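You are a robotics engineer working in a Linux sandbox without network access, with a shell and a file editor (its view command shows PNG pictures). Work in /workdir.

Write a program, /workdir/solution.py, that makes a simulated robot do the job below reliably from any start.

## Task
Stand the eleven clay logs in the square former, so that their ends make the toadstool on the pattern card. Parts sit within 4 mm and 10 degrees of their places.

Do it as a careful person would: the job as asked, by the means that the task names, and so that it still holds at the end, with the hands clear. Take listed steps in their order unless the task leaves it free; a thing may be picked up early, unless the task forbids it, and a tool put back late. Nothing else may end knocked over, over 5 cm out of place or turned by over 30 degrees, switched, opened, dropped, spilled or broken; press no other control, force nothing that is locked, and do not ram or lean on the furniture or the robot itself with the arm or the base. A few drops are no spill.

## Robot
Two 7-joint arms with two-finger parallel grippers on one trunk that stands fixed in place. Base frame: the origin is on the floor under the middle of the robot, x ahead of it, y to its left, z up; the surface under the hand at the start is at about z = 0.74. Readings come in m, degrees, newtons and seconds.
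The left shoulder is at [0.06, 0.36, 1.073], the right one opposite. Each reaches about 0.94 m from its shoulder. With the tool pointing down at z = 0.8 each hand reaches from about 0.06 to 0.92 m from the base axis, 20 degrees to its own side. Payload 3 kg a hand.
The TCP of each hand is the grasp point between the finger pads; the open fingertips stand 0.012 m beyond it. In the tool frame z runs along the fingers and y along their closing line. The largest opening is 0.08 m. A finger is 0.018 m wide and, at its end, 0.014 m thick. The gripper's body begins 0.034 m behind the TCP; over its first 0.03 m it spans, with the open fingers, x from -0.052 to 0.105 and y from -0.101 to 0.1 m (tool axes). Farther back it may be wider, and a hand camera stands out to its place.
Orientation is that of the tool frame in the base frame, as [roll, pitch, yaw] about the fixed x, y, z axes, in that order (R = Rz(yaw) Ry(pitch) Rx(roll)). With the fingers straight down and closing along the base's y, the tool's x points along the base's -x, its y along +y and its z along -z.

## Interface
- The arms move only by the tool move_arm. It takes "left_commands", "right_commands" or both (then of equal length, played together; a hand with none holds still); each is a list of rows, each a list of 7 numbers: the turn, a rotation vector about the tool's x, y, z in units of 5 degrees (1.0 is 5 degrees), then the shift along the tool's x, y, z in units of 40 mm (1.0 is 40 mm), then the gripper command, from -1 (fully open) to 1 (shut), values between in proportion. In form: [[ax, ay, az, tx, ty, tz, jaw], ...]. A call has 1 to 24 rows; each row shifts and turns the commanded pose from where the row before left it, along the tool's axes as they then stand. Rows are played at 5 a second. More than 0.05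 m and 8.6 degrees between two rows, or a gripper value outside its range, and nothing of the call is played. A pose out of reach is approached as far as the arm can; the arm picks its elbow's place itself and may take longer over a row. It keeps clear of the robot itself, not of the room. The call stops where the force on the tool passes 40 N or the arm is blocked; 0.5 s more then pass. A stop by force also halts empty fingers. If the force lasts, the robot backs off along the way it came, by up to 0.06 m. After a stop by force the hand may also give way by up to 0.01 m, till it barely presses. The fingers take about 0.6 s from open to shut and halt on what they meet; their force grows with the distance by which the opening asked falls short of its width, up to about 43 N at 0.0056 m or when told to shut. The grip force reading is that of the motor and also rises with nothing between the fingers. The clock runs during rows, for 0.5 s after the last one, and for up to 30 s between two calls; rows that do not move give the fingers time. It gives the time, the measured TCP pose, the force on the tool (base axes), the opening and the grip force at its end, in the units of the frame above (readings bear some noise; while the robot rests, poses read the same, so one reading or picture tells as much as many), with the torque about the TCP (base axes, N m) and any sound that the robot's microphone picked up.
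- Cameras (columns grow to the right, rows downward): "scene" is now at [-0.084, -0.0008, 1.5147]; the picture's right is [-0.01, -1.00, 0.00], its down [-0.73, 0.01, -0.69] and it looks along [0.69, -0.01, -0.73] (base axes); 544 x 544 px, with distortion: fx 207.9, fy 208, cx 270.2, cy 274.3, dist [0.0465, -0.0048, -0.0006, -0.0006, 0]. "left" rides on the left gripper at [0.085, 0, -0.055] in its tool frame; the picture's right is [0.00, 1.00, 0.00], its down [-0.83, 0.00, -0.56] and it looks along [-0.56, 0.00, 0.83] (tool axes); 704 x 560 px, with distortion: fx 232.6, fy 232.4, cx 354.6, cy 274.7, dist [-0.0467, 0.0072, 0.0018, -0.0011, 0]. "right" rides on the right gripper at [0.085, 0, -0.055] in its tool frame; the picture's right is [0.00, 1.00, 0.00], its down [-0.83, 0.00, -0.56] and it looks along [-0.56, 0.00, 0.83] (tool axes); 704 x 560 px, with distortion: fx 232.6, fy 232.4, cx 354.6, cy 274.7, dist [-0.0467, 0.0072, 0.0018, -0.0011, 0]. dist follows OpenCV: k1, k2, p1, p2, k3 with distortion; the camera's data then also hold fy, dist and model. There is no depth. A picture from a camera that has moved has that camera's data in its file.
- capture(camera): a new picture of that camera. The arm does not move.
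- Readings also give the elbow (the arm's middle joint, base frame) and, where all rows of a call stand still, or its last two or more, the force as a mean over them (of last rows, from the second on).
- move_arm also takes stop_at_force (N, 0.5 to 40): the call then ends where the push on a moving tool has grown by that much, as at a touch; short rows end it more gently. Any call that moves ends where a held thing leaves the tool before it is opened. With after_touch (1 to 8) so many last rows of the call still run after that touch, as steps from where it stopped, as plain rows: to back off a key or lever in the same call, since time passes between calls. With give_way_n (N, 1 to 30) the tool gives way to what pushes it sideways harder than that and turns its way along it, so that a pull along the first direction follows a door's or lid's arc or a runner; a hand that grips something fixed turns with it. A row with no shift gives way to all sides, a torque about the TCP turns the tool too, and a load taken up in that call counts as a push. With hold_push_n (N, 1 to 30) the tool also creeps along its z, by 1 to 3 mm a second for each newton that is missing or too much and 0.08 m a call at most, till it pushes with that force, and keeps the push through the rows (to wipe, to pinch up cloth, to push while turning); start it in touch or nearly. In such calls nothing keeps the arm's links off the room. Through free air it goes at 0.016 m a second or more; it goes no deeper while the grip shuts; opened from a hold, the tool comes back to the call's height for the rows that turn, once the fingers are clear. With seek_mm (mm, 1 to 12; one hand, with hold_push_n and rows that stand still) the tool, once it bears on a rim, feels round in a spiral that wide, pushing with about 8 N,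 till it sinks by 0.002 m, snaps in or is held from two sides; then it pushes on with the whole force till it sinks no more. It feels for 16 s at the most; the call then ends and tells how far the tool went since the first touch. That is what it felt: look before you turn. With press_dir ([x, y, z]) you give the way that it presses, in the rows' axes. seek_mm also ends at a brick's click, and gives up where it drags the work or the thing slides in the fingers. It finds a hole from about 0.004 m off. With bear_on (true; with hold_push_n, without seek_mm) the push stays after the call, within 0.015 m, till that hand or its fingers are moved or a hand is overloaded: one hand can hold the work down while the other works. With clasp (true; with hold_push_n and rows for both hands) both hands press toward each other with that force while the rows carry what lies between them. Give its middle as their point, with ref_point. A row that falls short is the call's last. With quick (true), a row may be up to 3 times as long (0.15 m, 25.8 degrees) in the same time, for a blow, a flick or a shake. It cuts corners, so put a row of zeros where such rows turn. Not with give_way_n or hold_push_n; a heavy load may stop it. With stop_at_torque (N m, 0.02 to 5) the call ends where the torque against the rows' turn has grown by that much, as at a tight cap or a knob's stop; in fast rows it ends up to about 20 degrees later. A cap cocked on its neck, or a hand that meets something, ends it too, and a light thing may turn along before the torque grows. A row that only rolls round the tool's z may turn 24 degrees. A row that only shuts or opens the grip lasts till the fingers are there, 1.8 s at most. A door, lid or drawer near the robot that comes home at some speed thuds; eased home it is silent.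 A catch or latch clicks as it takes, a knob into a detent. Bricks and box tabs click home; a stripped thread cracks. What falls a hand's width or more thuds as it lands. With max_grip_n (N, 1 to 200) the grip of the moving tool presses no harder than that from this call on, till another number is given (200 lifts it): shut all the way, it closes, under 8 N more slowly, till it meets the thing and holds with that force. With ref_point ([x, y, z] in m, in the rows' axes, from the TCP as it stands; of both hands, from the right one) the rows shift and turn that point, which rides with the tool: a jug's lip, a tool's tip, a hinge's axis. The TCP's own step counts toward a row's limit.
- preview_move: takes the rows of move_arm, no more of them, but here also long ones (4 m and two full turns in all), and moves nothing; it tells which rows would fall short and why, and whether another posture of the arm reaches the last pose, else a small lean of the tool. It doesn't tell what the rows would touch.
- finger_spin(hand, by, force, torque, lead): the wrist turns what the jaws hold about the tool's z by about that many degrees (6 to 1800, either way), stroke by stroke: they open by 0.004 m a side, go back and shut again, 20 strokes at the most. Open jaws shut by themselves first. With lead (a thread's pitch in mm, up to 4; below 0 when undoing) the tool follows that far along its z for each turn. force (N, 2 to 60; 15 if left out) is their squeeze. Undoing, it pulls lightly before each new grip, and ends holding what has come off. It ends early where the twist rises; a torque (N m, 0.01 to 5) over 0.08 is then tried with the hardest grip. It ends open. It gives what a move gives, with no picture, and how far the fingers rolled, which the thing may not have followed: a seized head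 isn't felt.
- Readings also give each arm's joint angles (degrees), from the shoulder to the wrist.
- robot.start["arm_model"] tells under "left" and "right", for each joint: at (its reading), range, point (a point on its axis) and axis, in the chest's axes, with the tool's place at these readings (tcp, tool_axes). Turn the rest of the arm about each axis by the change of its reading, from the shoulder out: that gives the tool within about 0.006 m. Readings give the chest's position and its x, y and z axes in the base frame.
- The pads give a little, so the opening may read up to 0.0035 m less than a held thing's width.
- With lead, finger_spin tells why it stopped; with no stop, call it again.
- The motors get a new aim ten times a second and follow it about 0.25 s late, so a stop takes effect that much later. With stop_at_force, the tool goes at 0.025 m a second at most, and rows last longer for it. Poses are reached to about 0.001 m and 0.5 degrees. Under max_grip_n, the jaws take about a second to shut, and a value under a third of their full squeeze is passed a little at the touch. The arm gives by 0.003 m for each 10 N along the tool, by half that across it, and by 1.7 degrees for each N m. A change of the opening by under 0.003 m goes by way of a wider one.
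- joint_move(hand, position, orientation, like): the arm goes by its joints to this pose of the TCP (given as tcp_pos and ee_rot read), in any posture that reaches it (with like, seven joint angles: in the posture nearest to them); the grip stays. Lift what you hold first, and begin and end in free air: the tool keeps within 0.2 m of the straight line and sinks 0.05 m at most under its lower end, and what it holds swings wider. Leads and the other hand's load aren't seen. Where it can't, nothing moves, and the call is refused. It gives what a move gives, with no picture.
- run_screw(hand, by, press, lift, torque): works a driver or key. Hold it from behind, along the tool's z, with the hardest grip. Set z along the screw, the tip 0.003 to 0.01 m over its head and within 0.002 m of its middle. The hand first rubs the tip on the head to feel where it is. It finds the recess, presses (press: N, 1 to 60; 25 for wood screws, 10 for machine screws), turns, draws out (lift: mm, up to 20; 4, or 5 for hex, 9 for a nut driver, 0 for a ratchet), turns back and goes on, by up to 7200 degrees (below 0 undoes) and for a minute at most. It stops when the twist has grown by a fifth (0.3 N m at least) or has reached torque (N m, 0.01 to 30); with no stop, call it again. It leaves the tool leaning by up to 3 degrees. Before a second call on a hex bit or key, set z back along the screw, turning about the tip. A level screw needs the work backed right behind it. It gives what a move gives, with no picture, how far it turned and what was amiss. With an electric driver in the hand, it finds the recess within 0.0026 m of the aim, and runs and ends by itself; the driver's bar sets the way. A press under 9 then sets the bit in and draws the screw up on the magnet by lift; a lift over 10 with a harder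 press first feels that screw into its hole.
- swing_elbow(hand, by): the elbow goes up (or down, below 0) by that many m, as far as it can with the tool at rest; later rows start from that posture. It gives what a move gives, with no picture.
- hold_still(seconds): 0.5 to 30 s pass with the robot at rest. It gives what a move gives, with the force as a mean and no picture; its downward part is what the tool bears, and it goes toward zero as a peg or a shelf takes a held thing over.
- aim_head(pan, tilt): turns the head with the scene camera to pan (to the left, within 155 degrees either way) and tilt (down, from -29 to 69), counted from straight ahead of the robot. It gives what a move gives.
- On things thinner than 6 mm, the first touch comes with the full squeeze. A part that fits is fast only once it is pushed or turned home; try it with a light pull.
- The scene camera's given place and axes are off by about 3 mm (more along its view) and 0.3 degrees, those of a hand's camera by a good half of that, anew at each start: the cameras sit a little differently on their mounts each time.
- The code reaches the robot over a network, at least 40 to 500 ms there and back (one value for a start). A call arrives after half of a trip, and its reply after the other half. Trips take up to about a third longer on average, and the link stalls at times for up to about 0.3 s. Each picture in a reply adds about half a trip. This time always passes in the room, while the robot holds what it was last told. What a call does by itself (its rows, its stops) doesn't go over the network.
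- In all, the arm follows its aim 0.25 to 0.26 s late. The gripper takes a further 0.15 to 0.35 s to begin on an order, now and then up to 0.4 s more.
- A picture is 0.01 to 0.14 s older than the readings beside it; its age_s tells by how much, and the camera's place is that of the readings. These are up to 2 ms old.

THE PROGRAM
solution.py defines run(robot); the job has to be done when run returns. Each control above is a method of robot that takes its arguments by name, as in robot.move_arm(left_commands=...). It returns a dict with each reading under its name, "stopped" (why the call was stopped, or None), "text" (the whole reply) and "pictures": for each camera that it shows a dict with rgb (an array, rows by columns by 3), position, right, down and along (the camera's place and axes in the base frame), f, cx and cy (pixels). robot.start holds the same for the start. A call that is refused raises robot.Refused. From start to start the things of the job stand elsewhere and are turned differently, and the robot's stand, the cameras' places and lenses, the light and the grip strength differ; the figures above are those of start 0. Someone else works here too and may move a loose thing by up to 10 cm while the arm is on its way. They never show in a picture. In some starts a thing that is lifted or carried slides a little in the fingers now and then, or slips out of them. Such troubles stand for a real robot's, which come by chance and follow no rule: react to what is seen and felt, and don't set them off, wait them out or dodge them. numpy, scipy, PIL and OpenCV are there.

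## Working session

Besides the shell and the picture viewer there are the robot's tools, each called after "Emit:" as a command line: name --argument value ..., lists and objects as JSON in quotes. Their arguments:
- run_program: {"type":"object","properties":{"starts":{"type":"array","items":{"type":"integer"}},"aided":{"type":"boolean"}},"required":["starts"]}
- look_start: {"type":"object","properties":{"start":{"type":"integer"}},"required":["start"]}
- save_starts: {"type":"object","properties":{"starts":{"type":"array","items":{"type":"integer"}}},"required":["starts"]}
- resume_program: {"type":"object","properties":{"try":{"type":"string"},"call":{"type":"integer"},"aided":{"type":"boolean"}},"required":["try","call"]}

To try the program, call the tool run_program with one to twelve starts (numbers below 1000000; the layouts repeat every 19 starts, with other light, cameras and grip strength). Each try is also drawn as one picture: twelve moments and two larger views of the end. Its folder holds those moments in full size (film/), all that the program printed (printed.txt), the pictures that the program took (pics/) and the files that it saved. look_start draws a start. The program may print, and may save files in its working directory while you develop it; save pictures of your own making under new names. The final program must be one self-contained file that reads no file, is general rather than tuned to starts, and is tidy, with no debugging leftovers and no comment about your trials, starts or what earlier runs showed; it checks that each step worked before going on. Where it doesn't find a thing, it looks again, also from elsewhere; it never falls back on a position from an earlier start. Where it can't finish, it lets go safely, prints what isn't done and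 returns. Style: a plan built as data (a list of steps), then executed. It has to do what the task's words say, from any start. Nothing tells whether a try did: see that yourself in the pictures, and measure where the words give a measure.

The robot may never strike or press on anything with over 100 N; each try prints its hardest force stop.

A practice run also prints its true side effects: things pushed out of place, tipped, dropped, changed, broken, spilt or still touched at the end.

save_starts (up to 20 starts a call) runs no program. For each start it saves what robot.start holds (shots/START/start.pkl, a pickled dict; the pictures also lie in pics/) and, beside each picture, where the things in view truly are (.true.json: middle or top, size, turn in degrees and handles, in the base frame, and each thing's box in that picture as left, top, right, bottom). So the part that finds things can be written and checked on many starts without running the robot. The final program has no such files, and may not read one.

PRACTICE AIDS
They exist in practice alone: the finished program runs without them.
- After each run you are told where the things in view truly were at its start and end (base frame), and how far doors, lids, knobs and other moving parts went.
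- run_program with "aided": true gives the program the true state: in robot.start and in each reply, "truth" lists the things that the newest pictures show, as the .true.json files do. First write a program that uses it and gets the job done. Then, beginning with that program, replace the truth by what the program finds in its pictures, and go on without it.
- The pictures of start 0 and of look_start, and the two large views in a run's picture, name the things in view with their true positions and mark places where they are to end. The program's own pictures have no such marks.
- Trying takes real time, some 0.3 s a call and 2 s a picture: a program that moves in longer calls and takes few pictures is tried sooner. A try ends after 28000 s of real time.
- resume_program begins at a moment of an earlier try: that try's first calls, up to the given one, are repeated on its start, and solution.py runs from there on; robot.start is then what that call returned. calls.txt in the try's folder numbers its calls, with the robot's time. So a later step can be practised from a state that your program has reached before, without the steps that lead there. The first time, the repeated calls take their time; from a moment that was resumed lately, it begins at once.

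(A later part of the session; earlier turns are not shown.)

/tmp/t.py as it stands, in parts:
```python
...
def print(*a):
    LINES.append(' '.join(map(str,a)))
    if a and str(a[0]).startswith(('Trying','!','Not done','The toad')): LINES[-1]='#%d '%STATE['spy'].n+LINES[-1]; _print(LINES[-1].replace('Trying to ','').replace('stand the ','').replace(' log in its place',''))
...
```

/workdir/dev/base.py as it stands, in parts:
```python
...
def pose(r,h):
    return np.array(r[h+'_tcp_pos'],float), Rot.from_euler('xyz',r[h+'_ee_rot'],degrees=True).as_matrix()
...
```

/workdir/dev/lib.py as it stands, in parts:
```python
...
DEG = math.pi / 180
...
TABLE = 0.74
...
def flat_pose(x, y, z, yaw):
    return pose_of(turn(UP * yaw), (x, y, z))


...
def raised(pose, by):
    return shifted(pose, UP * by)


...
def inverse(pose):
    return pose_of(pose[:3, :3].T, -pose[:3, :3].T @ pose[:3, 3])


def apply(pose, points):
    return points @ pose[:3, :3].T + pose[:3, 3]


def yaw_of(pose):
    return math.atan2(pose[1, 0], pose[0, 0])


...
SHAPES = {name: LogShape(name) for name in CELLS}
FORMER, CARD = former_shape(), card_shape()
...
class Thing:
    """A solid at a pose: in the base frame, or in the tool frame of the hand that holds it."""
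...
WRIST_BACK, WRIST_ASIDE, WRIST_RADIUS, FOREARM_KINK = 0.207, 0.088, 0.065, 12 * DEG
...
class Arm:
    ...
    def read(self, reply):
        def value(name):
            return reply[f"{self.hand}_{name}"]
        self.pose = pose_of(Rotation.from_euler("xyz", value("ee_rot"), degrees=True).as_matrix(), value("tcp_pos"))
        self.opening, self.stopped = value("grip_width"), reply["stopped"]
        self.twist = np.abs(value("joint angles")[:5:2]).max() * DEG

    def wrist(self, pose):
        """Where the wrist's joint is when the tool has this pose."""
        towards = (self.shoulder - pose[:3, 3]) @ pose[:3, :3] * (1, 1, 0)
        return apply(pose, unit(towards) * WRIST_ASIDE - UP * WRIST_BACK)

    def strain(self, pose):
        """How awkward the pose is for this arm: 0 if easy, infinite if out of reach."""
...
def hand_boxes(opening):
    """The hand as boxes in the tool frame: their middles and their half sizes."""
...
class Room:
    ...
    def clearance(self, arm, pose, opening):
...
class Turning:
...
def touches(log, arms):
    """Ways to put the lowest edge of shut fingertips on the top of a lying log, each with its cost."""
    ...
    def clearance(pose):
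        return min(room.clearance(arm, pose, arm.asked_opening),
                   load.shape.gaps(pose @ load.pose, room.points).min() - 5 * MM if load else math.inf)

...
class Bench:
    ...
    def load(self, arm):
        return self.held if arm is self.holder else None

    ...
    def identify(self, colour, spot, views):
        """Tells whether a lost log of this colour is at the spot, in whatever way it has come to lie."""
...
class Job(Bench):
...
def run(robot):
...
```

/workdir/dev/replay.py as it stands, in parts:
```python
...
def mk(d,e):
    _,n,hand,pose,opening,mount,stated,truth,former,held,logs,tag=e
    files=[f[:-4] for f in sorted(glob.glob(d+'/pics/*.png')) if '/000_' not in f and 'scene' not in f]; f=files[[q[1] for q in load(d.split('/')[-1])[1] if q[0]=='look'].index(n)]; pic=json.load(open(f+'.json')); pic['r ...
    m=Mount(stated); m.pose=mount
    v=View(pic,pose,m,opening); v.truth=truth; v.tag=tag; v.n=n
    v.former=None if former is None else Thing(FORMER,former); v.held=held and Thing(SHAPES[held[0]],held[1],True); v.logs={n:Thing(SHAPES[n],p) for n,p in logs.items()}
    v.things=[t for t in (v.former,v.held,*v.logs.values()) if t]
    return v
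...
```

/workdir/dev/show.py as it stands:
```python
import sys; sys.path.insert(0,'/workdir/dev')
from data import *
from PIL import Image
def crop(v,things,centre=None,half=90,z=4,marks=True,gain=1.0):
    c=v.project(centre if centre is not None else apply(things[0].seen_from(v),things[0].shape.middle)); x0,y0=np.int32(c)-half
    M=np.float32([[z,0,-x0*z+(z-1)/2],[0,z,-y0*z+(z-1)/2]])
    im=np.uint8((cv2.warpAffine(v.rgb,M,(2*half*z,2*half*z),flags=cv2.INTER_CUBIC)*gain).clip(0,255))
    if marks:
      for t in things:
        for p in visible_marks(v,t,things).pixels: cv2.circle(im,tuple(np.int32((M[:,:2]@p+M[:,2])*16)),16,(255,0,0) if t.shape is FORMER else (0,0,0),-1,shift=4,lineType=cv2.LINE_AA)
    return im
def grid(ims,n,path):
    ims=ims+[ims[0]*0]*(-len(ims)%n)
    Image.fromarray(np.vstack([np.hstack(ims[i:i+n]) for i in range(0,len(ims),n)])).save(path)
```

Emit:
run_program --starts '[83,85,91,73]' --aided true

```text
start 83: the program ran to its end; ended at 5082 s after 2238 calls; force stops 0; side effects: none; picture: runs/033_start83/film.png
truly, at the start (base frame, m): square cane former middle [0.763, 0.036, 0.756], turned -70.0 degrees; dark green clay log middle [0.638, 0.172, 0.76], turned -148.0 degrees; light green clay log middle [0.541, 0.348, 0.76], turned 104.0 degrees; small blue clay log middle [0.603, 0.247, 0.76], turned 75.0 degrees; cream clay log middle [0.575, 0.08, 0.76], turned 54.0 degrees; large blue clay log middle [0.812, -0.084, 0.76], turned 163.0 degrees; brown clay log middle [0.579, 0.031, 0.76], turned 157.0 degrees; small red clay log middle [0.692, -0.079, 0.76], turned 95.0 degrees; large red clay log middle [0.753, 0.149, 0.76], turned 167.0 degrees; medium red clay log middle [0.638, 0.104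, 0.76], turned 117.0 degrees; yellow clay log middle [0.745, 0.319, 0.76], turned -73.0 degrees; curved blue clay log middle [0.564, 0.149, 0.76], turned 33.0 degrees; tiny purple toadstool middle [0.519, 0.462, 0.758], turned -90.0 degrees; stone well middle [0.587, 0.46, 0.75], turned -90.0 degrees; blue garden seat middle [0.649, 0.46, 0.755], turned -102.0 degrees; tiny yellow toadstool middle [0.532, 0.527, 0.758], turned -90.0 degrees
truly, at the end (base frame, m): square cane former middle [0.763, 0.036, 0.756], turned -70.0 degrees; dark green clay log middle [0.638, 0.172, 0.76], turned -148.0 degrees; light green clay log middle [0.541, 0.348, 0.76], turned 104.0 degrees; small blue clay log middle [0.603, 0.247, 0.76], turned 75.0 degrees; cream clay log middle [0.845, 0.041, 0.747], turned -72.0 degrees; large blue clay log middle [0.812, -0.084, 0.76], turned 163.0 degrees; brown clay log middle [0.764, 0.033, 0.77], turned 110.0 degrees; small red clay log middle [0.692, -0.079, 0.76], turned 95.0 degrees; large red clay log middle [0.743, 0.028, 0.77], turned 110.0 degrees; medium red clay log middle [0.638, 0.104, 0.76], turned 117.0 degrees; yellow clay log middle [0.745, 0.319, 0.76], turned -73.0 degrees; curved blue clay log middle [0.564, 0.149, 0.76], turned 33.0 degrees; tiny yellow toadstool middle [0.532, 0.527, 0.758], turned -90.0 degrees; orange snail middle [0.596, 0.533, 0.756], turned -70.0 degrees; rose arch middle [0.655, 0.534, 0.768], turned -82.0 degrees; tiny orange toadstool middle [0.482, 0.597, 0.758], turned -90.0 degrees
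43 brown: the former has been moved.
#574 ! blockers cream ['large red', 'brown']
#606 ! blockers cream ['brown', 'large red']
#639 ! blockers cream ['large red', 'brown']
#684 ! blockers cream ['brown', 'large red']
#719 ! blockers cream ['large red', 'brown']
#749 ! blockers cream ['brown', 'large red']
#781 ! blockers cream ['large red', 'brown']
#813 ! blockers cream ['brown', 'large red']
#843 ! blockers cream ['large red', 'brown']
#885 ! blockers cream ['brown', 'large red']
#913 brown: the brown log met something above the rim.
#950 ! blockers cream ['large red', 'brown']
#979 ! blockers cream ['brown', 'large red']
#1009 ! blockers cream ['large red', 'brown']
#1043 ! blockers cream ['brown', 'large red']
#1069 brown: the brown log met something above the rim.
#1101 ! blockers cream ['large red', 'brown']
#1133 ! blockers cream ['brown', 'large red']
#1163 ! blockers cream ['large red', 'brown']
#1197 ! blockers cream ['brown', 'large red']
#1231 ! blockers cream ['large red', 'brown']
#1265 ! blockers cream ['brown', 'large red']
#1304 ! blockers cream ['large red', 'brown']
#1336 ! blockers cream ['brown', 'large red']
#1386 ! blockers cream ['large red', 'brown']
#1422 ! blockers cream ['brown', 'large red']
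#1466 ! blockers cream ['large red', 'brown']
#1498 ! blockers cream ['brown', 'large red']
#1532 ! blockers cream ['large red', 'brown']
#1565 ! blockers cream ['brown', 'large red']
#1600 ! blockers cream ['large red', 'brown']
#1635 ! blockers cream ['brown', 'large red']
#1668 ! blockers cream ['large red', 'brown']
#1702 ! blockers cream ['brown', 'large red']
#1750 ! blockers cream ['large red', 'brown']
#1784 ! blockers cream ['brown', 'large red']
#1849 ! blockers cream ['large red', 'brown']
#1881 ! blockers cream ['brown', 'large red']
#1916 ! blockers cream ['large red', 'brown']
#1951 ! blockers cream ['brown', 'large red']
#2001 ! blockers cream ['large red', 'brown']
#2039 ! blockers cream ['brown', 'large red']
#2071 brown: the former has been moved.
#2088 ! blockers cream ['large red', 'brown']
#2125 ! blockers cream ['brown', 'large red']
#2157 brown: the dark green log is not as it was.
#2172 brown: the dark green log is not as it was.
#2201 ! blockers cream ['large red', 'brown']
#2233 ! blockers cream ['brown', 'large red']
#2236 cream: the brown log is not as it was.
#2238 Not done: know where every log is; brown; cream; small red; medium red; small blue; large blue; dark green; light green; check the finished picture.

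start 85: the program ran to its end; ended at 455 s after 124 calls; force stops 0; side effects: none; picture: runs/033_start85/film.png
truly, at the start (base frame, m): square cane former middle [0.738, 0.1, 0.756], turned -114.0 degrees; dark green clay log middle [0.503, -0.25, 0.76], turned -166.0 degrees; light green clay log middle [0.597, 0.179, 0.76], turned 148.0 degrees; small blue clay log middle [0.778, -0.027, 0.76], turned 140.0 degrees; cream clay log middle [0.665, -0.158, 0.76], turned 43.0 degrees; large blue clay log middle [0.673, -0.27, 0.76], turned -141.0 degrees; brown clay log middle [0.466, -0.062, 0.76], turned 83.0 degrees; small red clay log middle [0.603, 0.012, 0.76], turned -114.0 degrees; large red clay log middle [0.546, -0.001, 0.76], turned 69.0 degrees; medium red clay log middle [0.677, -0.096, 0.76], turned -63.0 degrees; yellow clay log middle [0.479, 0.085, 0.76], turned 133.0 degrees; curved blue clay log middle [0.725, -0.224, 0.76], turned 103.0 degrees; blue garden seat middle [0.599, 0.36, 0.755], turned -102.0 degrees; picket fence middle [0.652, 0.357, 0.755], turned -84.0 degrees; stone well middle [0.537, 0.36, 0.75], turned -90.0 degrees; picket fence middle [0.699, 0.357, 0.755], turned -95.0 degrees
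truly, at the end (base frame, m): square cane former middle [0.747, 0.123, 0.756], turned -98.0 degrees; dark green clay log middle [0.503, -0.25, 0.76], turned -166.0 degrees; light green clay log middle [0.597, 0.179, 0.76], turned 148.0 degrees; small blue clay log middle [0.778, -0.027, 0.76], turned 140.0 degrees; cream clay log middle [0.665, -0.158, 0.76], turned 43.0 degrees; large blue clay log middle [0.673, -0.27, 0.76], turned -141.0 degrees; brown clay log middle [0.744, 0.13, 0.756], turned 172.0 degrees; small red clay log middle [0.603, 0.012, 0.76], turned -114.0 degrees; large red clay log middle [0.546, -0.001, 0.76], turned 69.0 degrees; medium red clay log middle [0.677, -0.096, 0.76], turned -63.0 degrees; yellow clay log middle [0.479, 0.085, 0.76], turned 133.0 degrees; curved blue clay log middle [0.725, -0.224, 0.76], turned 103.0 degrees; garden base middle [0.582, 0.612, 0.753], turned -90.0 degrees; rose arch middle [0.605, 0.434, 0.768], turned -82.0 degrees; steel baking rack middle [0.672, -0.535, 0.763], turned -90.0 degrees; orange snail middle [0.546, 0.434, 0.756], turned -70.0 degrees
#28 ! dropped brown -1 8
#29 brown: the brown log slipped out of the fingers.
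#38 ! blockers brown []
#38 ! draw brown [0.738 0.09  0.756] [0.718 0.055 0.754]
#60 have no stray log in the former: the brown log is not as wide in the fingers as it should be.
#68 know where every log is: the former has been moved.
#83 have no stray log in the former: the brown log slipped out of the fingers.
#91 know where every log is: the former has been moved.
#109 ! blockers brown []
#109 ! draw brown [0.749 0.127 0.757] [0.729 0.162 0.755]
#123 ! blockers brown []
#123 have no stray log in the former: no grip reaches the brown log.
#123 ! blockers brown []
#123 have no stray log in the former: no grip reaches the brown log.
#123 ! blockers brown []
#123 have no stray log in the former: no grip reaches the brown log.
#123 ! blockers brown []
#123 have no stray log in the former: no grip reaches the brown log.
#124 Not done: have no stray log in the former; brown; large red; cream; small red; medium red; small blue; large blue; dark green; light green; check the finished picture.

start 91: the program ran to its end; ended at 172 s after 51 calls; force stops 0; side effects: none; picture: runs/033_start91/film.png
truly, at the start (base frame, m): square cane former middle [0.749, 0.052, 0.756], turned -20.0 degrees; dark green clay log middle [0.547, 0.026, 0.76], turned 176.0 degrees; light green clay log middle [0.679, 0.225, 0.76], turned -22.0 degrees; small blue clay log middle [0.606, 0.186, 0.76], turned -65.0 degrees; cream clay log middle [0.754, -0.073, 0.76], turned -94.0 degrees; large blue clay log middle [0.884, -0.024, 0.76], turned -59.0 degrees; brown clay log middle [0.871, 0.183, 0.76], turned 117.0 degrees; small red clay log middle [0.73, 0.235, 0.76], turned 110.0 degrees; large red clay log middle [0.768, -0.182, 0.76], turned 101.0 degrees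; medium red clay log middle [0.815, -0.094, 0.76], turned -40.0 degrees; yellow clay log middle [0.681, -0.093, 0.76], turned -63.0 degrees; curved blue clay log middle [0.771, -0.29, 0.76], turned 143.0 degrees; tiny purple toadstool middle [0.569, 0.362, 0.758], turned -90.0 degrees; tiny yellow toadstool middle [0.582, 0.427, 0.758], turned -90.0 degrees; stone well middle [0.637, 0.36, 0.75], turned -90.0 degrees; orange snail middle [0.646, 0.433, 0.756], turned -70.0 degrees
truly, at the end (base frame, m): square cane former middle [0.749, 0.052, 0.756], turned -20.0 degrees; dark green clay log middle [0.547, 0.026, 0.76], turned 176.0 degrees; light green clay log middle [0.679, 0.225, 0.76], turned -22.0 degrees; small blue clay log middle [0.606, 0.186, 0.76], turned -65.0 degrees; cream clay log middle [0.754, -0.073, 0.76], turned -94.0 degrees; large blue clay log middle [0.884, -0.024, 0.76], turned -59.0 degrees; brown clay log middle [0.89, 0.032, 0.746], turned -169.0 degrees; small red clay log middle [0.73, 0.235, 0.76], turned 110.0 degrees; large red clay log middle [0.768, -0.182, 0.76], turned 101.0 degrees; medium red clay log middle [0.815, -0.094, 0.76], turned -40.0 degrees; yellow clay log middle [0.681, -0.093, 0.76], turned -63.0 degrees; curved blue clay log middle [0.771, -0.29, 0.76], turned 143.0 degrees; tiny orange toadstool middle [0.532, 0.497, 0.758], turned -90.0 degrees; tiny yellow toadstool middle [0.582, 0.427, 0.758], turned -90.0 degrees; garden base middle [0.682, 0.612, 0.753], turned -90.0 degrees; orange snail middle [0.646, 0.433, 0.756], turned -70.0 degrees
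#29 ! dropped brown -1 20
#30 brown: the brown log slipped out of the fingers.
#49 ! blockers brown []
#49 brown: no grip reaches the brown log.
#49 ! blockers brown []
#49 brown: no grip reaches the brown log.
#49 ! blockers brown []
#49 brown: no grip reaches the brown log.
#49 ! blockers brown []
#49 brown: no grip reaches the brown log.
#49 ! blockers brown []
#49 brown: no grip reaches the brown log.
#49 ! blockers brown []
#49 brown: no grip reaches the brown log.
#49 ! blockers brown []
#49 brown: no grip reaches the brown log.
#49 ! blockers brown []
#49 brown: no grip reaches the brown log.
#51 Not done: brown; large red; cream; small red; medium red; small blue; large blue; dark green; light green; check the finished picture.

start 73: the program ran to its end; ended at 1444 s after 600 calls; force stops 0; side effects: none; picture: runs/033_start73/film.png
truly, at the start (base frame, m): square cane former middle [0.736, -0.116, 0.756], turned -113.0 degrees; dark green clay log middle [0.846, -0.056, 0.76], turned 75.0 degrees; light green clay log middle [0.675, 0.098, 0.76], turned 133.0 degrees; small blue clay log middle [0.696, 0.032, 0.76], turned -85.0 degrees; cream clay log middle [0.738, 0.154, 0.76], turned -150.0 degrees; large blue clay log middle [0.62, -0.265, 0.76], turned -174.0 degrees; brown clay log middle [0.801, 0.029, 0.76], turned 135.0 degrees; small red clay log middle [0.532, -0.159, 0.76], turned 126.0 degrees; large red clay log middle [0.522, 0.054, 0.76], turned -8.0 degrees; medium red clay log middle [0.738, -0.292, 0.76], turned 15.0 degrees; yellow clay log middle [0.609, -0.041, 0.76], turned -21.0 degrees; curved blue clay log middle [0.739, -0.373, 0.76], turned 52.0 degrees; baking pin middle [0.672, -0.485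, 0.818], turned -90.0 degrees; baking pin middle [0.722, -0.485, 0.818], turned -90.0 degrees; blue garden seat middle [0.649, 0.26, 0.755], turned -102.0 degrees; stone well middle [0.587, 0.26, 0.75], turned -90.0 degrees
truly, at the end (base frame, m): square cane former middle [0.736, -0.116, 0.756], turned -113.0 degrees; dark green clay log middle [0.714, -0.093, 0.77], turned -113.0 degrees; light green clay log middle [0.702, -0.124, 0.77], turned -113.0 degrees; small blue clay log middle [0.737, -0.094, 0.77], turned -114.0 degrees; cream clay log middle [0.725, -0.109, 0.77], turned -114.0 degrees; large blue clay log middle [0.721, -0.133, 0.77], turned -114.0 degrees; brown clay log middle [0.738, -0.117, 0.77], turned -115.0 degrees; small red clay log middle [0.763, -0.101, 0.77], turned -114.0 degrees; large red clay log middle [0.756, -0.125, 0.77], turned -113.0 degrees; medium red clay log middle [0.745, -0.142, 0.77], turned -114.0 degrees; yellow clay log middle [0.609, -0.041, 0.76], turned -21.0 degrees; curved blue clay log middle [0.739, -0.373, 0.76], turned 52.0 degrees; baking pin middle [0.672, -0.485, 0.818], turned -90.0 degrees; garden base middle [0.632, 0.512, 0.753], turned -90.0 degrees; baking pin middle [0.722, -0.485, 0.818], turned -90.0 degrees; drilled pin block middle [0.722, -0.485, 0.754], turned -90.0 degrees
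#45 ! dropped brown -1 8
#46 brown: the brown log slipped out of the fingers.
#125 ! ends brown lean 0 true tilt 0
#172 ! dropped cream -1 15
#173 cream: the cream log slipped out of the fingers.
#344 dark green: the dark green log slipped out of the fingers.
#354 ! press cream (-1.0 -0.7 4.0|0.1 -0.4 1.2)
#354 ! draw cream [ 0.723 -0.107  0.754] [ 0.723 -0.108  0.75 ]
#467 ! dropped dark green -1 15
#468 dark green: the dark green log slipped out of the fingers.
#600 The toadstool stands in the former.
```

```bash
cd /workdir; python - <<'EOF'
import pickle,glob,numpy as np
np.set_printoptions(precision=3,suppress=True)
for d in sorted(glob.glob('runs/0[123]*/log.pkl')):
    A=pickle.load(open(d,'rb')); L=[e for e in A if e[0]=='move']
    for i,e in enumerate(L):
        if 'left the tool' in str(e[8]) or (e[5]<0.001 and i and L[i-1][5]>0.002 and L[i-1][2]==e[2] and np.linalg.norm(np.subtract(L[i-1][3],e[3]))>0.02 and abs(L[i-1][5]-0.08)>0.002):
            f=[q[8] for q in A if q[0]=='look' and q[1]<e[1] and len(q)>8][-1]
            if f is None: continue
            print(d[5:17],e[1],'w %.0f'%(L[i-1][5]*1e3),'from',np.array(L[i-1][3]),'to',np.array(e[3]),'moved %.0f'%(1e3*np.linalg.norm(np.subtract(L[i-1][3],e[3])[:2])),'to former %.0f'%(1e3*np.linalg.norm(np.subtract(f[:2,3],e[3][:2]))),'dt %.1f'%(e[9]-L[i-1][9]),str(e[8])[:18])
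EOF
grep -v "former 0" runs/033_start85/log.txt | cut -c1-200 | head -48
```

```text
023_start61/ 100 w 14 from [ 0.774 -0.139  0.76 ] to [ 0.547 -0.167  0.808] moved 229 to former 163 dt 3.1 stopped in row 13 
023_start62/ 165 w 23 from [0.58  0.115 0.825] to [0.58  0.115 0.785] moved 0 to former 157 dt 2.9 stopped in row 3 (
024_start63/ 186 w 12 from [ 0.68  -0.202  0.786] to [ 0.681 -0.06   0.848] moved 142 to former 42 dt 3.0 stopped in row 11 
026_start75/ 105 w 22 from [ 0.752 -0.12   0.784] to [ 0.767 -0.175  0.849] moved 57 to former 90 dt 2.1 stopped in row 7 (
027_start61/ 294 w 12 from [ 0.67  -0.244  0.785] to [ 0.667 -0.206  0.848] moved 38 to former 106 dt 2.3 stopped in row 8 (
027_start81/ 145 w 12 from [0.659 0.154 0.786] to [0.734 0.079 0.848] moved 106 to former 38 dt 2.5 stopped in row 6 (
027_start81/ 224 w 11 from [0.733 0.074 0.827] to [0.731 0.074 0.826] moved 1 to former 31 dt 2.8 stopped in row 2 (
029_start106 105 w 25 from [ 0.801 -0.017  0.784] to [ 0.769 -0.007  0.847] moved 33 to former 82 dt 2.2 stopped in row 7 (
031_start88/ 69 w 39 from [ 0.504 -0.275  0.806] to [ 0.532 -0.379  0.917] moved 108 to former 312 dt 3.1 stopped in row 12 
031_start88/ 87 w 63 from [ 0.523 -0.414  0.755] to [ 0.525 -0.344  0.849] moved 69 to former 282 dt 2.4 stopped in row 9 (
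031_start88/ 154 w 63 from [ 0.457 -0.331  0.754] to [ 0.472 -0.329  0.848] moved 15 to former 292 dt 2.1 stopped in row 8 (
031_start89/ 402 w 3 from [0.601 0.04  0.771] to [0.608 0.039 0.847] moved 7 to former 156 dt 2.3 stopped in row 8 (
031_start91/ 573 w 25 from [ 0.638 -0.03   0.785] to [ 0.637 -0.03   0.845] moved 1 to former 139 dt 1.2 stopped in row 4 (
032_start91/ 88 w 63 from [0.521 0.123 0.757] to [0.528 0.156 0.849] moved 33 to former 244 dt 5.7 stopped in row 24 
032_start91/ 90 w 28 from [0.528 0.156 0.849] to [0.571 0.549 1.021] moved 396 to former 528 dt 4.6 None
032_start91/ 467 w 12 from [0.549 0.025 0.785] to [0.615 0.047 0.847] moved 69 to former 134 dt 2.2 stopped in row 8 (
032_start91/ 620 w 40 from [ 0.76  -0.052  0.756] to [ 0.709 -0.059  0.811] moved 51 to former 118 dt 2.2 stopped in row 9 (
033_start73/ 343 w 42 from [ 0.824 -0.045  0.76 ] to [ 0.825 -0.046  0.797] moved 2 to former 114 dt 1.2 stopped in row 3 (
033_start85/ 83 w 50 from [0.739 0.102 0.766] to [ 0.685 -0.     0.806] moved 115 to former 133 dt 4.6 None
#18 survey [[84.2, -0.4, -54.5], [86.3, -1.2, -55.9]] 0.71 {} []
#18 pick brown left firm cost 0.0 pitch 0 roll 0 w 11.0 closing [-0. -1.  0.] put lean 0 put pitch 0
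   #21 measure brown 1 0.84 err (0.7 0.3 0.0|-0.0 -0.0 -0.2) 
   width 10.6 (-0.3 0.0 -0.3|0.0 0.0 0.0)
#28 ! dropped brown -1 8
#29 Trying to stand the brown log in its place: the brown log slipped out of the fingers.
   #38 measure brown 4 0.20 err centre [-3.5 -8.  13.6] tilt 90 vs 1 at (-1.6 -2.8 -0.4|0.5 0.0 -1.2)
#38 identify brown [0.737 0.1  ] 4 True 9s brown 0.77 centre [ 0.5 -0.1 -0.5] tilt 90 vs 90
#38 ! blockers brown []
#38 ! draw brown [0.738 0.09  0.756] [0.718 0.055 0.754]
   #42 STOP stopped in row 12 (left hand): touch [0.7345, 0.0882, 0.7747] [0.5, 0.2, 0.2] []
   #43 forget brown draw
#52 identify brown [0.738 0.1  ] 4 True 8s brown 0.55 centre [ 0.3 -0.8  9.8] tilt 90 vs 90
   #53 preview 6 every row is in reach
#53 pick brown left rough cost 0.0 pitch -0 roll -0 w 50.2 closing [ 0.17 -0.   -0.99] put lean 90 put pitch -0
   #56 measure brown 1 0.70 err centre [ 3.2 -2.  14.3] tilt 90 vs 90 at (-3.4 34.3 19.2|2.5 -126.4 126.3)
   #60 forget brown back_off
#60 Trying to have no stray log in the former: the brown log is not as wide in the fingers as it should be.
#68 Trying to know where every log is: the former has been moved.
#77 identify brown [0.746 0.119] 4 True 5s brown 0.78 centre [-0.1 -0.3 -0.7] tilt 90 vs 90
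   #78 preview 5 every row is in reach
#78 pick brown left rough cost 0.0 pitch -14 roll -0 w 55.3 closing [ 0.26 -0.    0.97] put lean 90 put pitch -14
   #80 measure brown 1 0.92 err centre [-0.5 -0.1 -0.4] tilt 90 vs 90 at (-0.7 34.0 6.7|90.0 0.3 -0.2)
   width 50.5 (-0.4 0.1 0.1|0.0 0.0 0.0)
#83 Trying to have no stray log in the former: the brown log slipped out of the fingers.
#91 Trying to know where every log is: the former has been moved.
#100 identify brown [ 0.685 -0.003] 4 False 0s
#109 identify brown [0.75  0.108] 4 True 7s brown 0.73 centre [ 0.3 -0.5 -0.4] tilt 90 vs 91
#109 ! blockers brown []
#109 ! draw brown [0.749 0.127 0.757] [0.729 0.162 0.755]
   #114 forget brown draw
#123 identify brown [0.747 0.123] 4 True 6s brown 0.80 centre [ 0.4 -0.2 -0.4] tilt 90 vs 91
#123 ! blockers brown []
#123 Trying to have no stray log in the former: no grip reaches the brown log.
#123 ! blockers brown []
#123 Trying to have no stray log in the former: no grip reaches the brown log.
#123 ! blockers brown []
#123 Trying to have no stray log in the former: no grip reaches the brown log.
#123 ! blockers brown []
#123 Trying to have no stray log in the former: no grip reaches the brown log.
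#124 Not done: have no stray log in the former; stand the brown log in its place; stand the large red log in its place; stand the cream log in its place; stand the small red log in its place; stand th
```

```bash
cd /workdir; export OMP_NUM_THREADS=1; grep -n -B8 -A6 "former has been moved" runs/033_start83/log.txt | cut -c1-200 | head -60; grep -n "identify cream" runs/033_start83/log.txt | head -3; cat > dev/e63.py <<'EOF'
import sys,time; sys.path.insert(0,'/workdir/dev')
from replay import *
import types
def state(run,n):
    d,L=load(run)
    job=Job(types.SimpleNamespace(start=pickle.load(open('/workdir/shots/%d/start.pkl'%(int(run.split('start')[1])%19),'rb'))))
    room=[e for e in L if e[0]=='room'][-1]; job.card=Thing(CARD,room[1]); job.furniture=room[2]
    v=mk(d,[e for e in L if e[0]=='look' and e[1]<=int(n)][-1]); job.former=v.former; job.logs=v.logs
    return job,v
def why(R,arm,pose,opening):
    middles,halves=hand_boxes(opening); pts=apply(inverse(pose),R.points)
    g=(np.abs(pts[:,None]-middles)-halves).max(2)-R.berths[:,None]
    i,j=np.unravel_index(g.argmin(),g.shape); w=arm.wrist(pose)
    downs=-pose[2,:3]; dep=middles@downs+halves@np.abs(downs)
    return 'box %d gap %.1f at %s | wrist %.1f | table box %d %.1f'%(j,g.min()*1e3,R.points[i].round(3),(min(np.linalg.norm(R.points-w,axis=1).min(),w[2]-TABLE)-WRIST_RADIUS)*1e3,dep.argmax(),(pose[2,3]-dep.max()-TABLE+0.003)*1e3)
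if __name__=='__main__':
    job,v=state('033_start91',49); name='brown'; d,L=load('033_start91')
    job.lost={name:Thing(SHAPES[name],flat_pose(0.5,0,TABLE,0))}
    print(job.identify('brown',np.array([0.89,0.032]),[mk(d,e) for e in [e for e in L if e[0]=='look' and e[11]=='look_at'][-4:]]))
    log=job.logs[name]; print(log.pose); R=job.room(without=name)
    out=[]
    for c,h in touches(log,job.arms):
        T=log.pose@h.tool; st=max(h.arm.strain(raised(T,b)) for b in (0,0.07))
        if st<99: out.append((R.clearance(h.arm,T,0.005)*1e3,h.arm.hand,round(st,1),round(yaw_of(T)/DEG),round(math.asin(-T[2,0])/DEG),why(R,h.arm,T,0.005)))
    for o in sorted(out,reverse=True)[:12]: print(o)
    pickle.dump(log.pose,open('/tmp/b91.pkl','wb'))
EOF
python dev/e63.py
```

```text
226-   #410 held 0.82  change (0.0 -0.1 -0.1|0.0 -0.1 0.5) err (0.1 -0.7 -0.0|-0.1 -0.3 0.8) at (-0.5 -0.6 26.0|-0.1 -0.3 0.2)
227-      former 0.37 (6.2 0.2 0.0|0.0 0.0 0.5)
228-   #412 STOP stopped in row 5 (left hand): touch [0.7643, 0.0288, 0.8146] [0.1, -0.2, -0.3] []
229-   #412 forget large red lower
230-#412 Trying to stand the brown log in its place: the brown log met the rim.
231-   #414 held 0.83  change (-0.3 -0.2 -0.0|-0.3 -0.1 0.0) err (-0.4 -0.9 0.2|-0.4 -0.4 0.9) at (20.8 129.2 41.2|-0.3 -0.4 9.4)
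232-   #416 STOP stopped in row 6 (left hand): touch [0.6361, 0.0036, 0.7836] [0.4, -0.3, 0.8] []
233-   #430 joint_move left [-34.2, 2.6, 13.7, 123.3, -0.7, 54.3, -20.3] [-34.1, 2.7, 13.7, 123.1, -0.8, 54.3, -20.1] [0.5703, 0.5505, 1.0205] None
234:#438 Trying to have no log in the fingers: the former has been moved.
235-      former 0.63 (0.0 -0.7 -0.0|0.0 0.0 0.3)
236-   #447 measure large red 4 0.99 err (0.4 0.3 0.6|0.7 0.1 0.3) at (-0.1 -0.4 0.6|0.7 0.1 -0.0)
237-#447 identify red [0.762 0.035] 4 True 1s large red 0.99 (0.4 0.3 0.6|0.7 0.1 0.3)
238-#447 pick brown right firm cost 2.8 pitch 22 roll -0 w 11.0 closing [-0. -1.  0.] put lean 0 put pitch 22
239-      former 0.66 (0.3 -1.2 0.0|0.0 0.0 0.3)
240-   #450 measure brown 1 0.82 err (0.2 0.3 -0.0|0.0 0.0 0.3) 
--
287-      former 0.56 (0.0 3.4 0.0|0.0 0.0 0.4)
288-   #518 measure brown 1 0.88 err (0.2 -0.6 0.0|-0.0 0.0 0.2) 
289-#518 pick brown left firm cost 3.7 pitch -30 roll 0 w 11.0 closing [-0. -1.  0.] put lean 0 put pitch -30
290-      former 0.43 (3.0 2.1 0.0|-0.0 -0.0 -0.4)
291-   #520 measure brown 1 0.84 err (-0.4 -0.6 0.0|-0.0 0.0 0.4) 
292-   width 10.7 (-0.1 0.0 -0.8|0.0 0.0 0.0)
293-   #525 held 0.80  change (0.3 -0.1 1.0|0.4 -0.1 0.2) err (0.3 -0.5 0.4|0.5 -0.1 -0.0) at (-0.1 -6.6 47.4|0.5 -0.1 0.4)
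294-   #535 joint_move left [-67.2, 3.6, 47.3, 123.1, -3.4, 54.5, -17.8] [-25.3, 2.5, 4.9, 123.3, -0.3, 54.1, -20.0] [0.5699, 0.5504, 1.0207] None
295:#543 Trying to stand the brown log in its place: the former has been moved.
296-   #545 joint_move right [-32.6, 2.5, 12.0, 123.6, -0.6, 54.1, -20.3] [-32.5, 2.6, 12.1, 123.3, -0.7, 54.3, -20.1] [0.5692, -0.5501, 1.0202] None
297-   #547 held 0.86  change (-0.3 -0.3 -0.1|-0.4 -0.1 0.4) err (0.3 -1.1 0.5|-0.4 -0.3 0.1) at (348.7 164.2 40.5|0.0 -0.6 99.7)
298-   #549 STOP stopped in row 6 (left hand): touch [0.4835, 0.3031, 0.7838] [0.8, 0.1, -0.3] []
299-   #553 measure brown 1 0.83 err (-0.8 -0.1 0.0|-0.0 0.0 0.8) 
300-#553 pick brown left firm cost 3.7 pitch 30 roll -0 w 11.0 closing [0. 1. 0.] put lean 0 put pitch 30
301-   #555 joint_move left [61.4, 28.7, -88.5, 121.6, 32.9, 62.0, -43.7] [-12.6, 2.5, -8.0, 123.2, 0.5, 54.5, -20.6] [0.5694, 0.5497, 1.0205] None
--
1254-   #2055 measure brown 1 0.82 err (-0.5 -0.4 -0.0|-0.0 0.0 -0.3) 
1255-   #2057 preview 7 every row is in reach
1256-#2057 pick brown left firm cost 0.0 pitch 0 roll -0 w 11.0 closing [0. 1. 0.] put lean 0 put pitch 0
1257-      former 0.49 (-0.0 6.6 0.0|0.0 0.0 0.1)
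1258-   #2060 measure brown 1 0.86 err (-0.3 0.5 -0.0|-0.0 0.0 -0.4) 
1259-   width 10.3 (-0.9 0.0 -0.2|0.0 0.0 0.0)
1260-   #2065 held 0.89  change (0.4 0.3 0.0|0.0 -0.1 -0.2) err (0.1 0.7 -0.3|0.2 0.1 0.3) at (13.1 136.9 40.7|0.1 0.3 69.2)
1261-   #2067 STOP stopped in row 7 (left hand): touch [0.6351, 0.0043, 0.7853] [0.4, -0.3, 0.1] []
1262:#2071 Trying to stand the brown log in its place: the former has been moved.
1263-#2071 pick brown left firm cost 5.6 pitch 45 roll 0 w 11.0 closing [0. 1. 0.] put lean 0 put pitch 45
1264-      former 0.62 (0.3 -1.2 0.0|0.0 -0.0 0.2)
1265-   #2073 measure brown 1 0.89 err (0.6 0.2 0.0|-0.0 -0.0 -0.1) 
1266-   width 11.0 (0.5 0.0 0.4|0.0 0.0 0.0)
1267-   #2079 held 0.89  change (-0.0 0.3 0.7|-0.1 -0.9 -0.3) err (0.4 0.6 1.3|0.1 -1.0 0.0) tilt1 at (-3.1 -6.5 49.3|0.1 -1.0 -0.2)
1268-      former 0.69 (-0.2 -1.0 0.0|-0.0 -0.0 0.2)
106:#238 identify cream [0.764 0.035] 4 False 1s
110:#248 identify cream [0.85  0.044] 4 True 3s cream 0.74 centre [-0.5 -0.4  0.2] tilt 90 vs 90
381:#684 identify cream [0.845 0.041] 4 True 4s cream 0.73 centre [-0.6 -0.4  0.2] tilt 90 vs 90
FalseTraceback (most recent call last):
  File "/workdir/dev/e63.py", line 20, in <module>
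    log=job.logs[name]; print(log.pose); R=job.room(without=name)
        ~~~~~~~~^^^^^^
KeyError: 'brown'
```

```bash
cd /workdir; python - <<'EOF'
import re,glob,numpy as np
for f in sorted(glob.glob('runs/02[2-9]*/log.txt')+glob.glob('runs/03*/log.txt')):
    R=np.array([[float(x) for x in m] for m in re.findall(r'former (\d\.\d\d) \((\S+) (\S+) \S+\|\S+ \S+ (\S+)\)',open(f).read())])
    if not len(R): continue
    e=np.hypot(R[:,1],R[:,2]); print(f[5:17],len(R),'score med %.2f min %.2f'%(np.median(R[:,0]),R[:,0].min()),'err med %.1f p90 %.1f max %.1f'%(np.median(e),np.percentile(e,90),e.max()),(e>2).sum(), R[e>2][:4,:3].tolist())
EOF
cat src/35_fit.py; grep -n "def best_former" -A22 src/40_find.py
```

```text
022_start56/ 35 score med 0.69 min 0.56 err med 0.3 p90 0.7 max 2.3 1 [[0.67, -2.3, 0.4]]
022_start57/ 57 score med 0.70 min 0.46 err med 0.5 p90 0.8 max 3.4 1 [[0.46, 3.1, -1.4]]
022_start58/ 69 score med 0.64 min 0.51 err med 0.7 p90 1.0 max 1.5 0 []
022_start59/ 55 score med 0.68 min 0.53 err med 0.6 p90 0.8 max 0.9 0 []
023_start56/ 50 score med 0.70 min 0.58 err med 0.3 p90 0.6 max 0.8 0 []
023_start60/ 49 score med 0.66 min 0.53 err med 0.4 p90 0.6 max 1.9 0 []
023_start61/ 51 score med 0.71 min 0.56 err med 0.2 p90 0.4 max 0.6 0 []
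023_start62/ 65 score med 0.64 min 0.41 err med 0.6 p90 1.2 max 3.6 5 [[0.53, 0.9, 2.8], [0.53, 0.9, 3.0], [0.57, 1.3, 3.4], [0.41, -0.4, 2.0]]
024_start63/ 48 score med 0.67 min 0.50 err med 0.4 p90 0.9 max 1.5 0 []
024_start64/ 41 score med 0.65 min 0.49 err med 0.5 p90 0.9 max 2.5 1 [[0.49, 0.7, 2.4]]
024_start65/ 38 score med 0.67 min 0.50 err med 0.6 p90 1.0 max 1.8 0 []
024_start66/ 39 score med 0.68 min 0.54 err med 0.4 p90 0.7 max 1.1 0 []
024_start67/ 39 score med 0.68 min 0.51 err med 0.7 p90 1.0 max 1.0 0 []
024_start68/ 47 score med 0.60 min 0.45 err med 0.5 p90 0.9 max 3.1 1 [[0.55, 3.1, 0.3]]
025_start69/ 45 score med 0.66 min 0.53 err med 0.4 p90 0.7 max 1.0 0 []
025_start70/ 37 score med 0.69 min 0.46 err med 0.4 p90 0.8 max 1.2 0 []
025_start71/ 38 score med 0.64 min 0.55 err med 0.6 p90 0.8 max 3.3 1 [[0.62, 0.3, 3.3]]
025_start72/ 43 score med 0.63 min 0.53 err med 0.6 p90 0.8 max 1.7 0 []
025_start73/ 42 score med 0.69 min 0.55 err med 0.6 p90 0.8 max 0.9 0 []
025_start74/ 41 score med 0.69 min 0.53 err med 0.5 p90 0.7 max 2.2 1 [[0.54, 2.1, 0.8]]
026_start75/ 49 score med 0.69 min 0.58 err med 0.3 p90 0.5 max 2.5 1 [[0.63, 0.5, 2.4]]
026_start76/ 37 score med 0.65 min 0.52 err med 0.5 p90 0.8 max 1.0 0 []
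026_start77/ 68 score med 0.68 min 0.46 err med 1.0 p90 1.3 max 1.8 0 []
026_start78/ 48 score med 0.68 min 0.54 err med 0.7 p90 2.1 max 4.5 6 [[0.59, -0.2, 3.8], [0.58, 4.4, -0.7], [0.61, -1.5, -1.5], [0.56, -1.7, 1.8]]
027_start61/ 65 score med 0.68 min 0.51 err med 0.3 p90 0.7 max 2.5 1 [[0.53, -0.5, -2.5]]
027_start79/ 50 score med 0.64 min 0.52 err med 0.5 p90 0.9 max 1.2 0 []
027_start80/ 50 score med 0.70 min 0.49 err med 0.4 p90 0.7 max 2.3 1 [[0.61, -2.0, -1.2]]
027_start81/ 55 score med 0.67 min 0.50 err med 0.2 p90 0.7 max 3.4 1 [[0.5, 3.4, 0.3]]
029_start104 37 score med 0.67 min 0.58 err med 0.5 p90 0.7 max 0.9 0 []
029_start106 53 score med 0.66 min 0.52 err med 0.4 p90 0.9 max 2.7 1 [[0.61, -2.0, -1.8]]
031_start88/ 67 score med 0.66 min 0.53 err med 0.3 p90 0.7 max 4.0 2 [[0.77, -2.7, 0.5], [0.53, 2.5, 3.1]]
031_start89/ 64 score med 0.61 min 0.43 err med 0.6 p90 1.0 max 3.7 4 [[0.43, -2.2, -3.0], [0.58, 2.0, 0.4], [0.48, -2.4, 0.7], [0.6, -1.1, 2.2]]
031_start90/ 75 score med 0.60 min 0.45 err med 0.5 p90 0.9 max 6.0 5 [[0.64, 0.4, 3.9], [0.56, 0.2, 6.0], [0.54, 0.2, 4.6], [0.5, 0.8, 5.9]]
031_start91/ 59 score med 0.68 min 0.55 err med 0.8 p90 1.2 max 1.7 0 []
032_start91/ 76 score med 0.62 min 0.50 err med 0.6 p90 1.0 max 2.5 3 [[0.63, 0.8, -2.3], [0.51, 1.7, -1.9], [0.67, -2.3, 0.2]]
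033_start73/ 54 score med 0.70 min 0.47 err med 0.7 p90 0.9 max 2.3 1 [[0.57, 0.1, 2.3]]
033_start83/ 351 score med 0.62 min 0.37 err med 0.8 p90 1.6 max 6.6 23 [[0.45, -3.8, 0.1], [0.48, -3.5, -0.1], [0.46, 3.4, 2.2], [0.47, 5.1, -0.0]]
033_start85/ 8 score med 0.76 min 0.72 err med 0.3 p90 0.4 max 0.5 0 []
033_start91/ 3 score med 0.65 min 0.58 err med 0.8 p90 1.0 max 1.0 0 []


# How far a thing may be from where it is thought to be: shifts, then turns, in its outer axes.
RESTING = np.array([1.0, 1.0, 1e-6, 1e-6, 1e-6, 1.0])
LOOSE = np.array([10 * MM] * 3 + [20 * DEG] * 3)
SEATED = np.array([1 * MM, 1 * MM, 1e-6, 1e-6, 1e-6, 2 * DEG])
WEDGED = np.array([1 * MM, 1 * MM, 1 * MM, 1 * DEG, 1 * DEG, 2 * DEG])
SCALED = np.array([3 * MM] * 3 + [1e-6, 1e-6, 5 * DEG])
IN_FINGERS = np.array([0.5 * MM, 1 * MM, 2 * MM, 1 * DEG, 0.3 * DEG, 2 * DEG])
SWUNG = np.array([1 * MM, 1 * MM, 2 * MM, 2 * DEG, 6 * DEG, 2 * DEG])
MOUNT_DOUBT = np.array([2 * MM] * 3 + [0.2 * DEG] * 3)


def stiffness(doubt, lever):
    """What holds a pose where it is, when the doubt is about a point at this lever from its origin."""
    at_point = np.eye(6)
    at_point[:3, 3:] = np.cross(np.eye(3), lever).T
    return at_point.T * doubt ** -2.0 @ at_point


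def fit(things, views, others=(), reaches=(5, 3, 1.5), doubt=RESTING, calibrate=False):
    """Move the things till their edges lie on those in the pictures, and score each by how many do.

    A held thing turns about the pads. With calibrate, the cameras' mounts are adjusted too.
    """
    mounts = list({id(view.mount): view.mount for view in views}.values()) if calibrate else []
    blocks = list(things) + mounts
    anchors = [thing.pose for thing in things] + [mount.stated for mount in mounts]
    springs = block_diag(*(stiffness(doubt, thing.held * (UP * PAD_END - thing.pose[:3, 3])) for thing in things),
                         *[np.diag(MOUNT_DOUBT ** -2.0)] * len(mounts))
    blockers = list(things) + list(others)
    for reach in reaches:
        found = []
        for view, thing in itertools.product(views, things):
            marks = visible_marks(view, thing, blockers)
            if len(marks.points) > 3:
                offsets, contrast = measure_edges(view, marks, reach)
                weights = (contrast / 8).clip(0, 1) ** 2 * np.where(marks.rim, 1, thing.shape.crease_weight)
                found.append((view, thing, marks, marks.pixels + marks.normals * offsets[:, None], weights))
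        for scale in (0.5 * reach, 0.3 * reach, 0.25 * reach):
            normal = springs.copy()
            pull = springs @ np.concatenate([np.concatenate(difference(block.pose, anchor))
                                             for block, anchor in zip(blocks, anchors)])
            for view, thing, marks, targets, weights in found:
                points = apply(thing.seen_from(view), marks.points)
                pixels = view.project(points[:, None] + np.vstack([np.zeros(3), np.eye(3) * 1e-5]))
                misses = ((targets - pixels[:, 0]) * marks.normals).sum(1)
                slopes = ((pixels[:, 1:] - pixels[:, :1]) * marks.normals[:, None]).sum(2) / 1e-5
                in_tool, slopes_in_tool = apply(inverse(view.tool), points), slopes @ view.tool[:3, :3]
                terms = [(thing, in_tool, slopes_in_tool) if thing.held else (thing, points, slopes)]
                terms += [(view.mount, in_tool, -slopes_in_tool)] * calibrate
                columns = np.concatenate([6 * blocks.index(block) + np.arange(6) for block, _, _ in terms])
                jacobian = np.hstack([np.c_[slope, np.cross(at - block.pose[:3, 3], slope)] for block, at, slope in terms])
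                weighted = jacobian.T * weights / (1 + (misses / scale) ** 2) ** 2
                normal[np.ix_(columns, columns)] += weighted @ jacobian
                pull[columns] += weighted @ misses
            for block, step in zip(blocks, np.linalg.solve(normal, pull).reshape(-1, 6)):
                block.pose = nudged(block.pose, step)
    for thing in things:
        hits = total = 0.0
        for view, _, marks, targets, weights in (entry for entry in found if entry[1] is thing):
            misses = ((targets - view.project(apply(thing.seen_from(view), marks.points))) * marks.normals).sum(1)
            worth = np.where(marks.rim, 1, thing.shape.crease_weight)
            hits += (np.exp(-0.5 * (misses / (0.4 * reaches[-1])) ** 2) * (weights / worth * 8).clip(0, 1) * worth).sum()
            total += worth.sum()
        thing.score = hits / (total + 5)
140:def best_former(poses, views, others, reaches):
141-    """Fit the former from each of the poses. Its edges run side by side, so the best fit is then tried a little aside."""
142-    for reaches in (reaches, (2.5, 1.5)):
143-        trials = [Thing(FORMER, pose) for pose in poses]
144-        for trial in trials:
145-            fit([trial], views, others, reaches)
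146-        best = max(trials, key=lambda trial: trial.score)
147-        poses = [best.pose] + [shifted(best.pose, step) for step in stacked(square(1.3 * MM), 0)]
148-    return best
149-
150-
151-def find_standing(names, views, others, allowed):
152-    """The best reading of the views as these logs standing on the table, no two in one place."""
153-    evidence, found = Evidence(views, WORKSPACE, 3.5 * MM), {}
154-    for colour in {CELLS[name][0] for name in names}:
155-        group = [SHAPES[name] for name in names if CELLS[name][0] == colour]
156-        options = [[best_fit(shape, poses, views, others)
157-                    for score, poses in evidence.search(log_probes(shape), angles(360, 24), len(group) + 1, allowed)
158-                    if score > 0.35] + [None] for shape in group]
159-        readings = [[log for log in reading if log] for reading in itertools.product(*options)]
160-        best = max((reading for reading in readings
161-                    if all(apart(a.pose, b.pose, 12 * MM, math.inf) for a, b in itertools.combinations(reading, 2))),
162-                   key=lambda reading: sum(log.score - 0.3 for log in reading))
```

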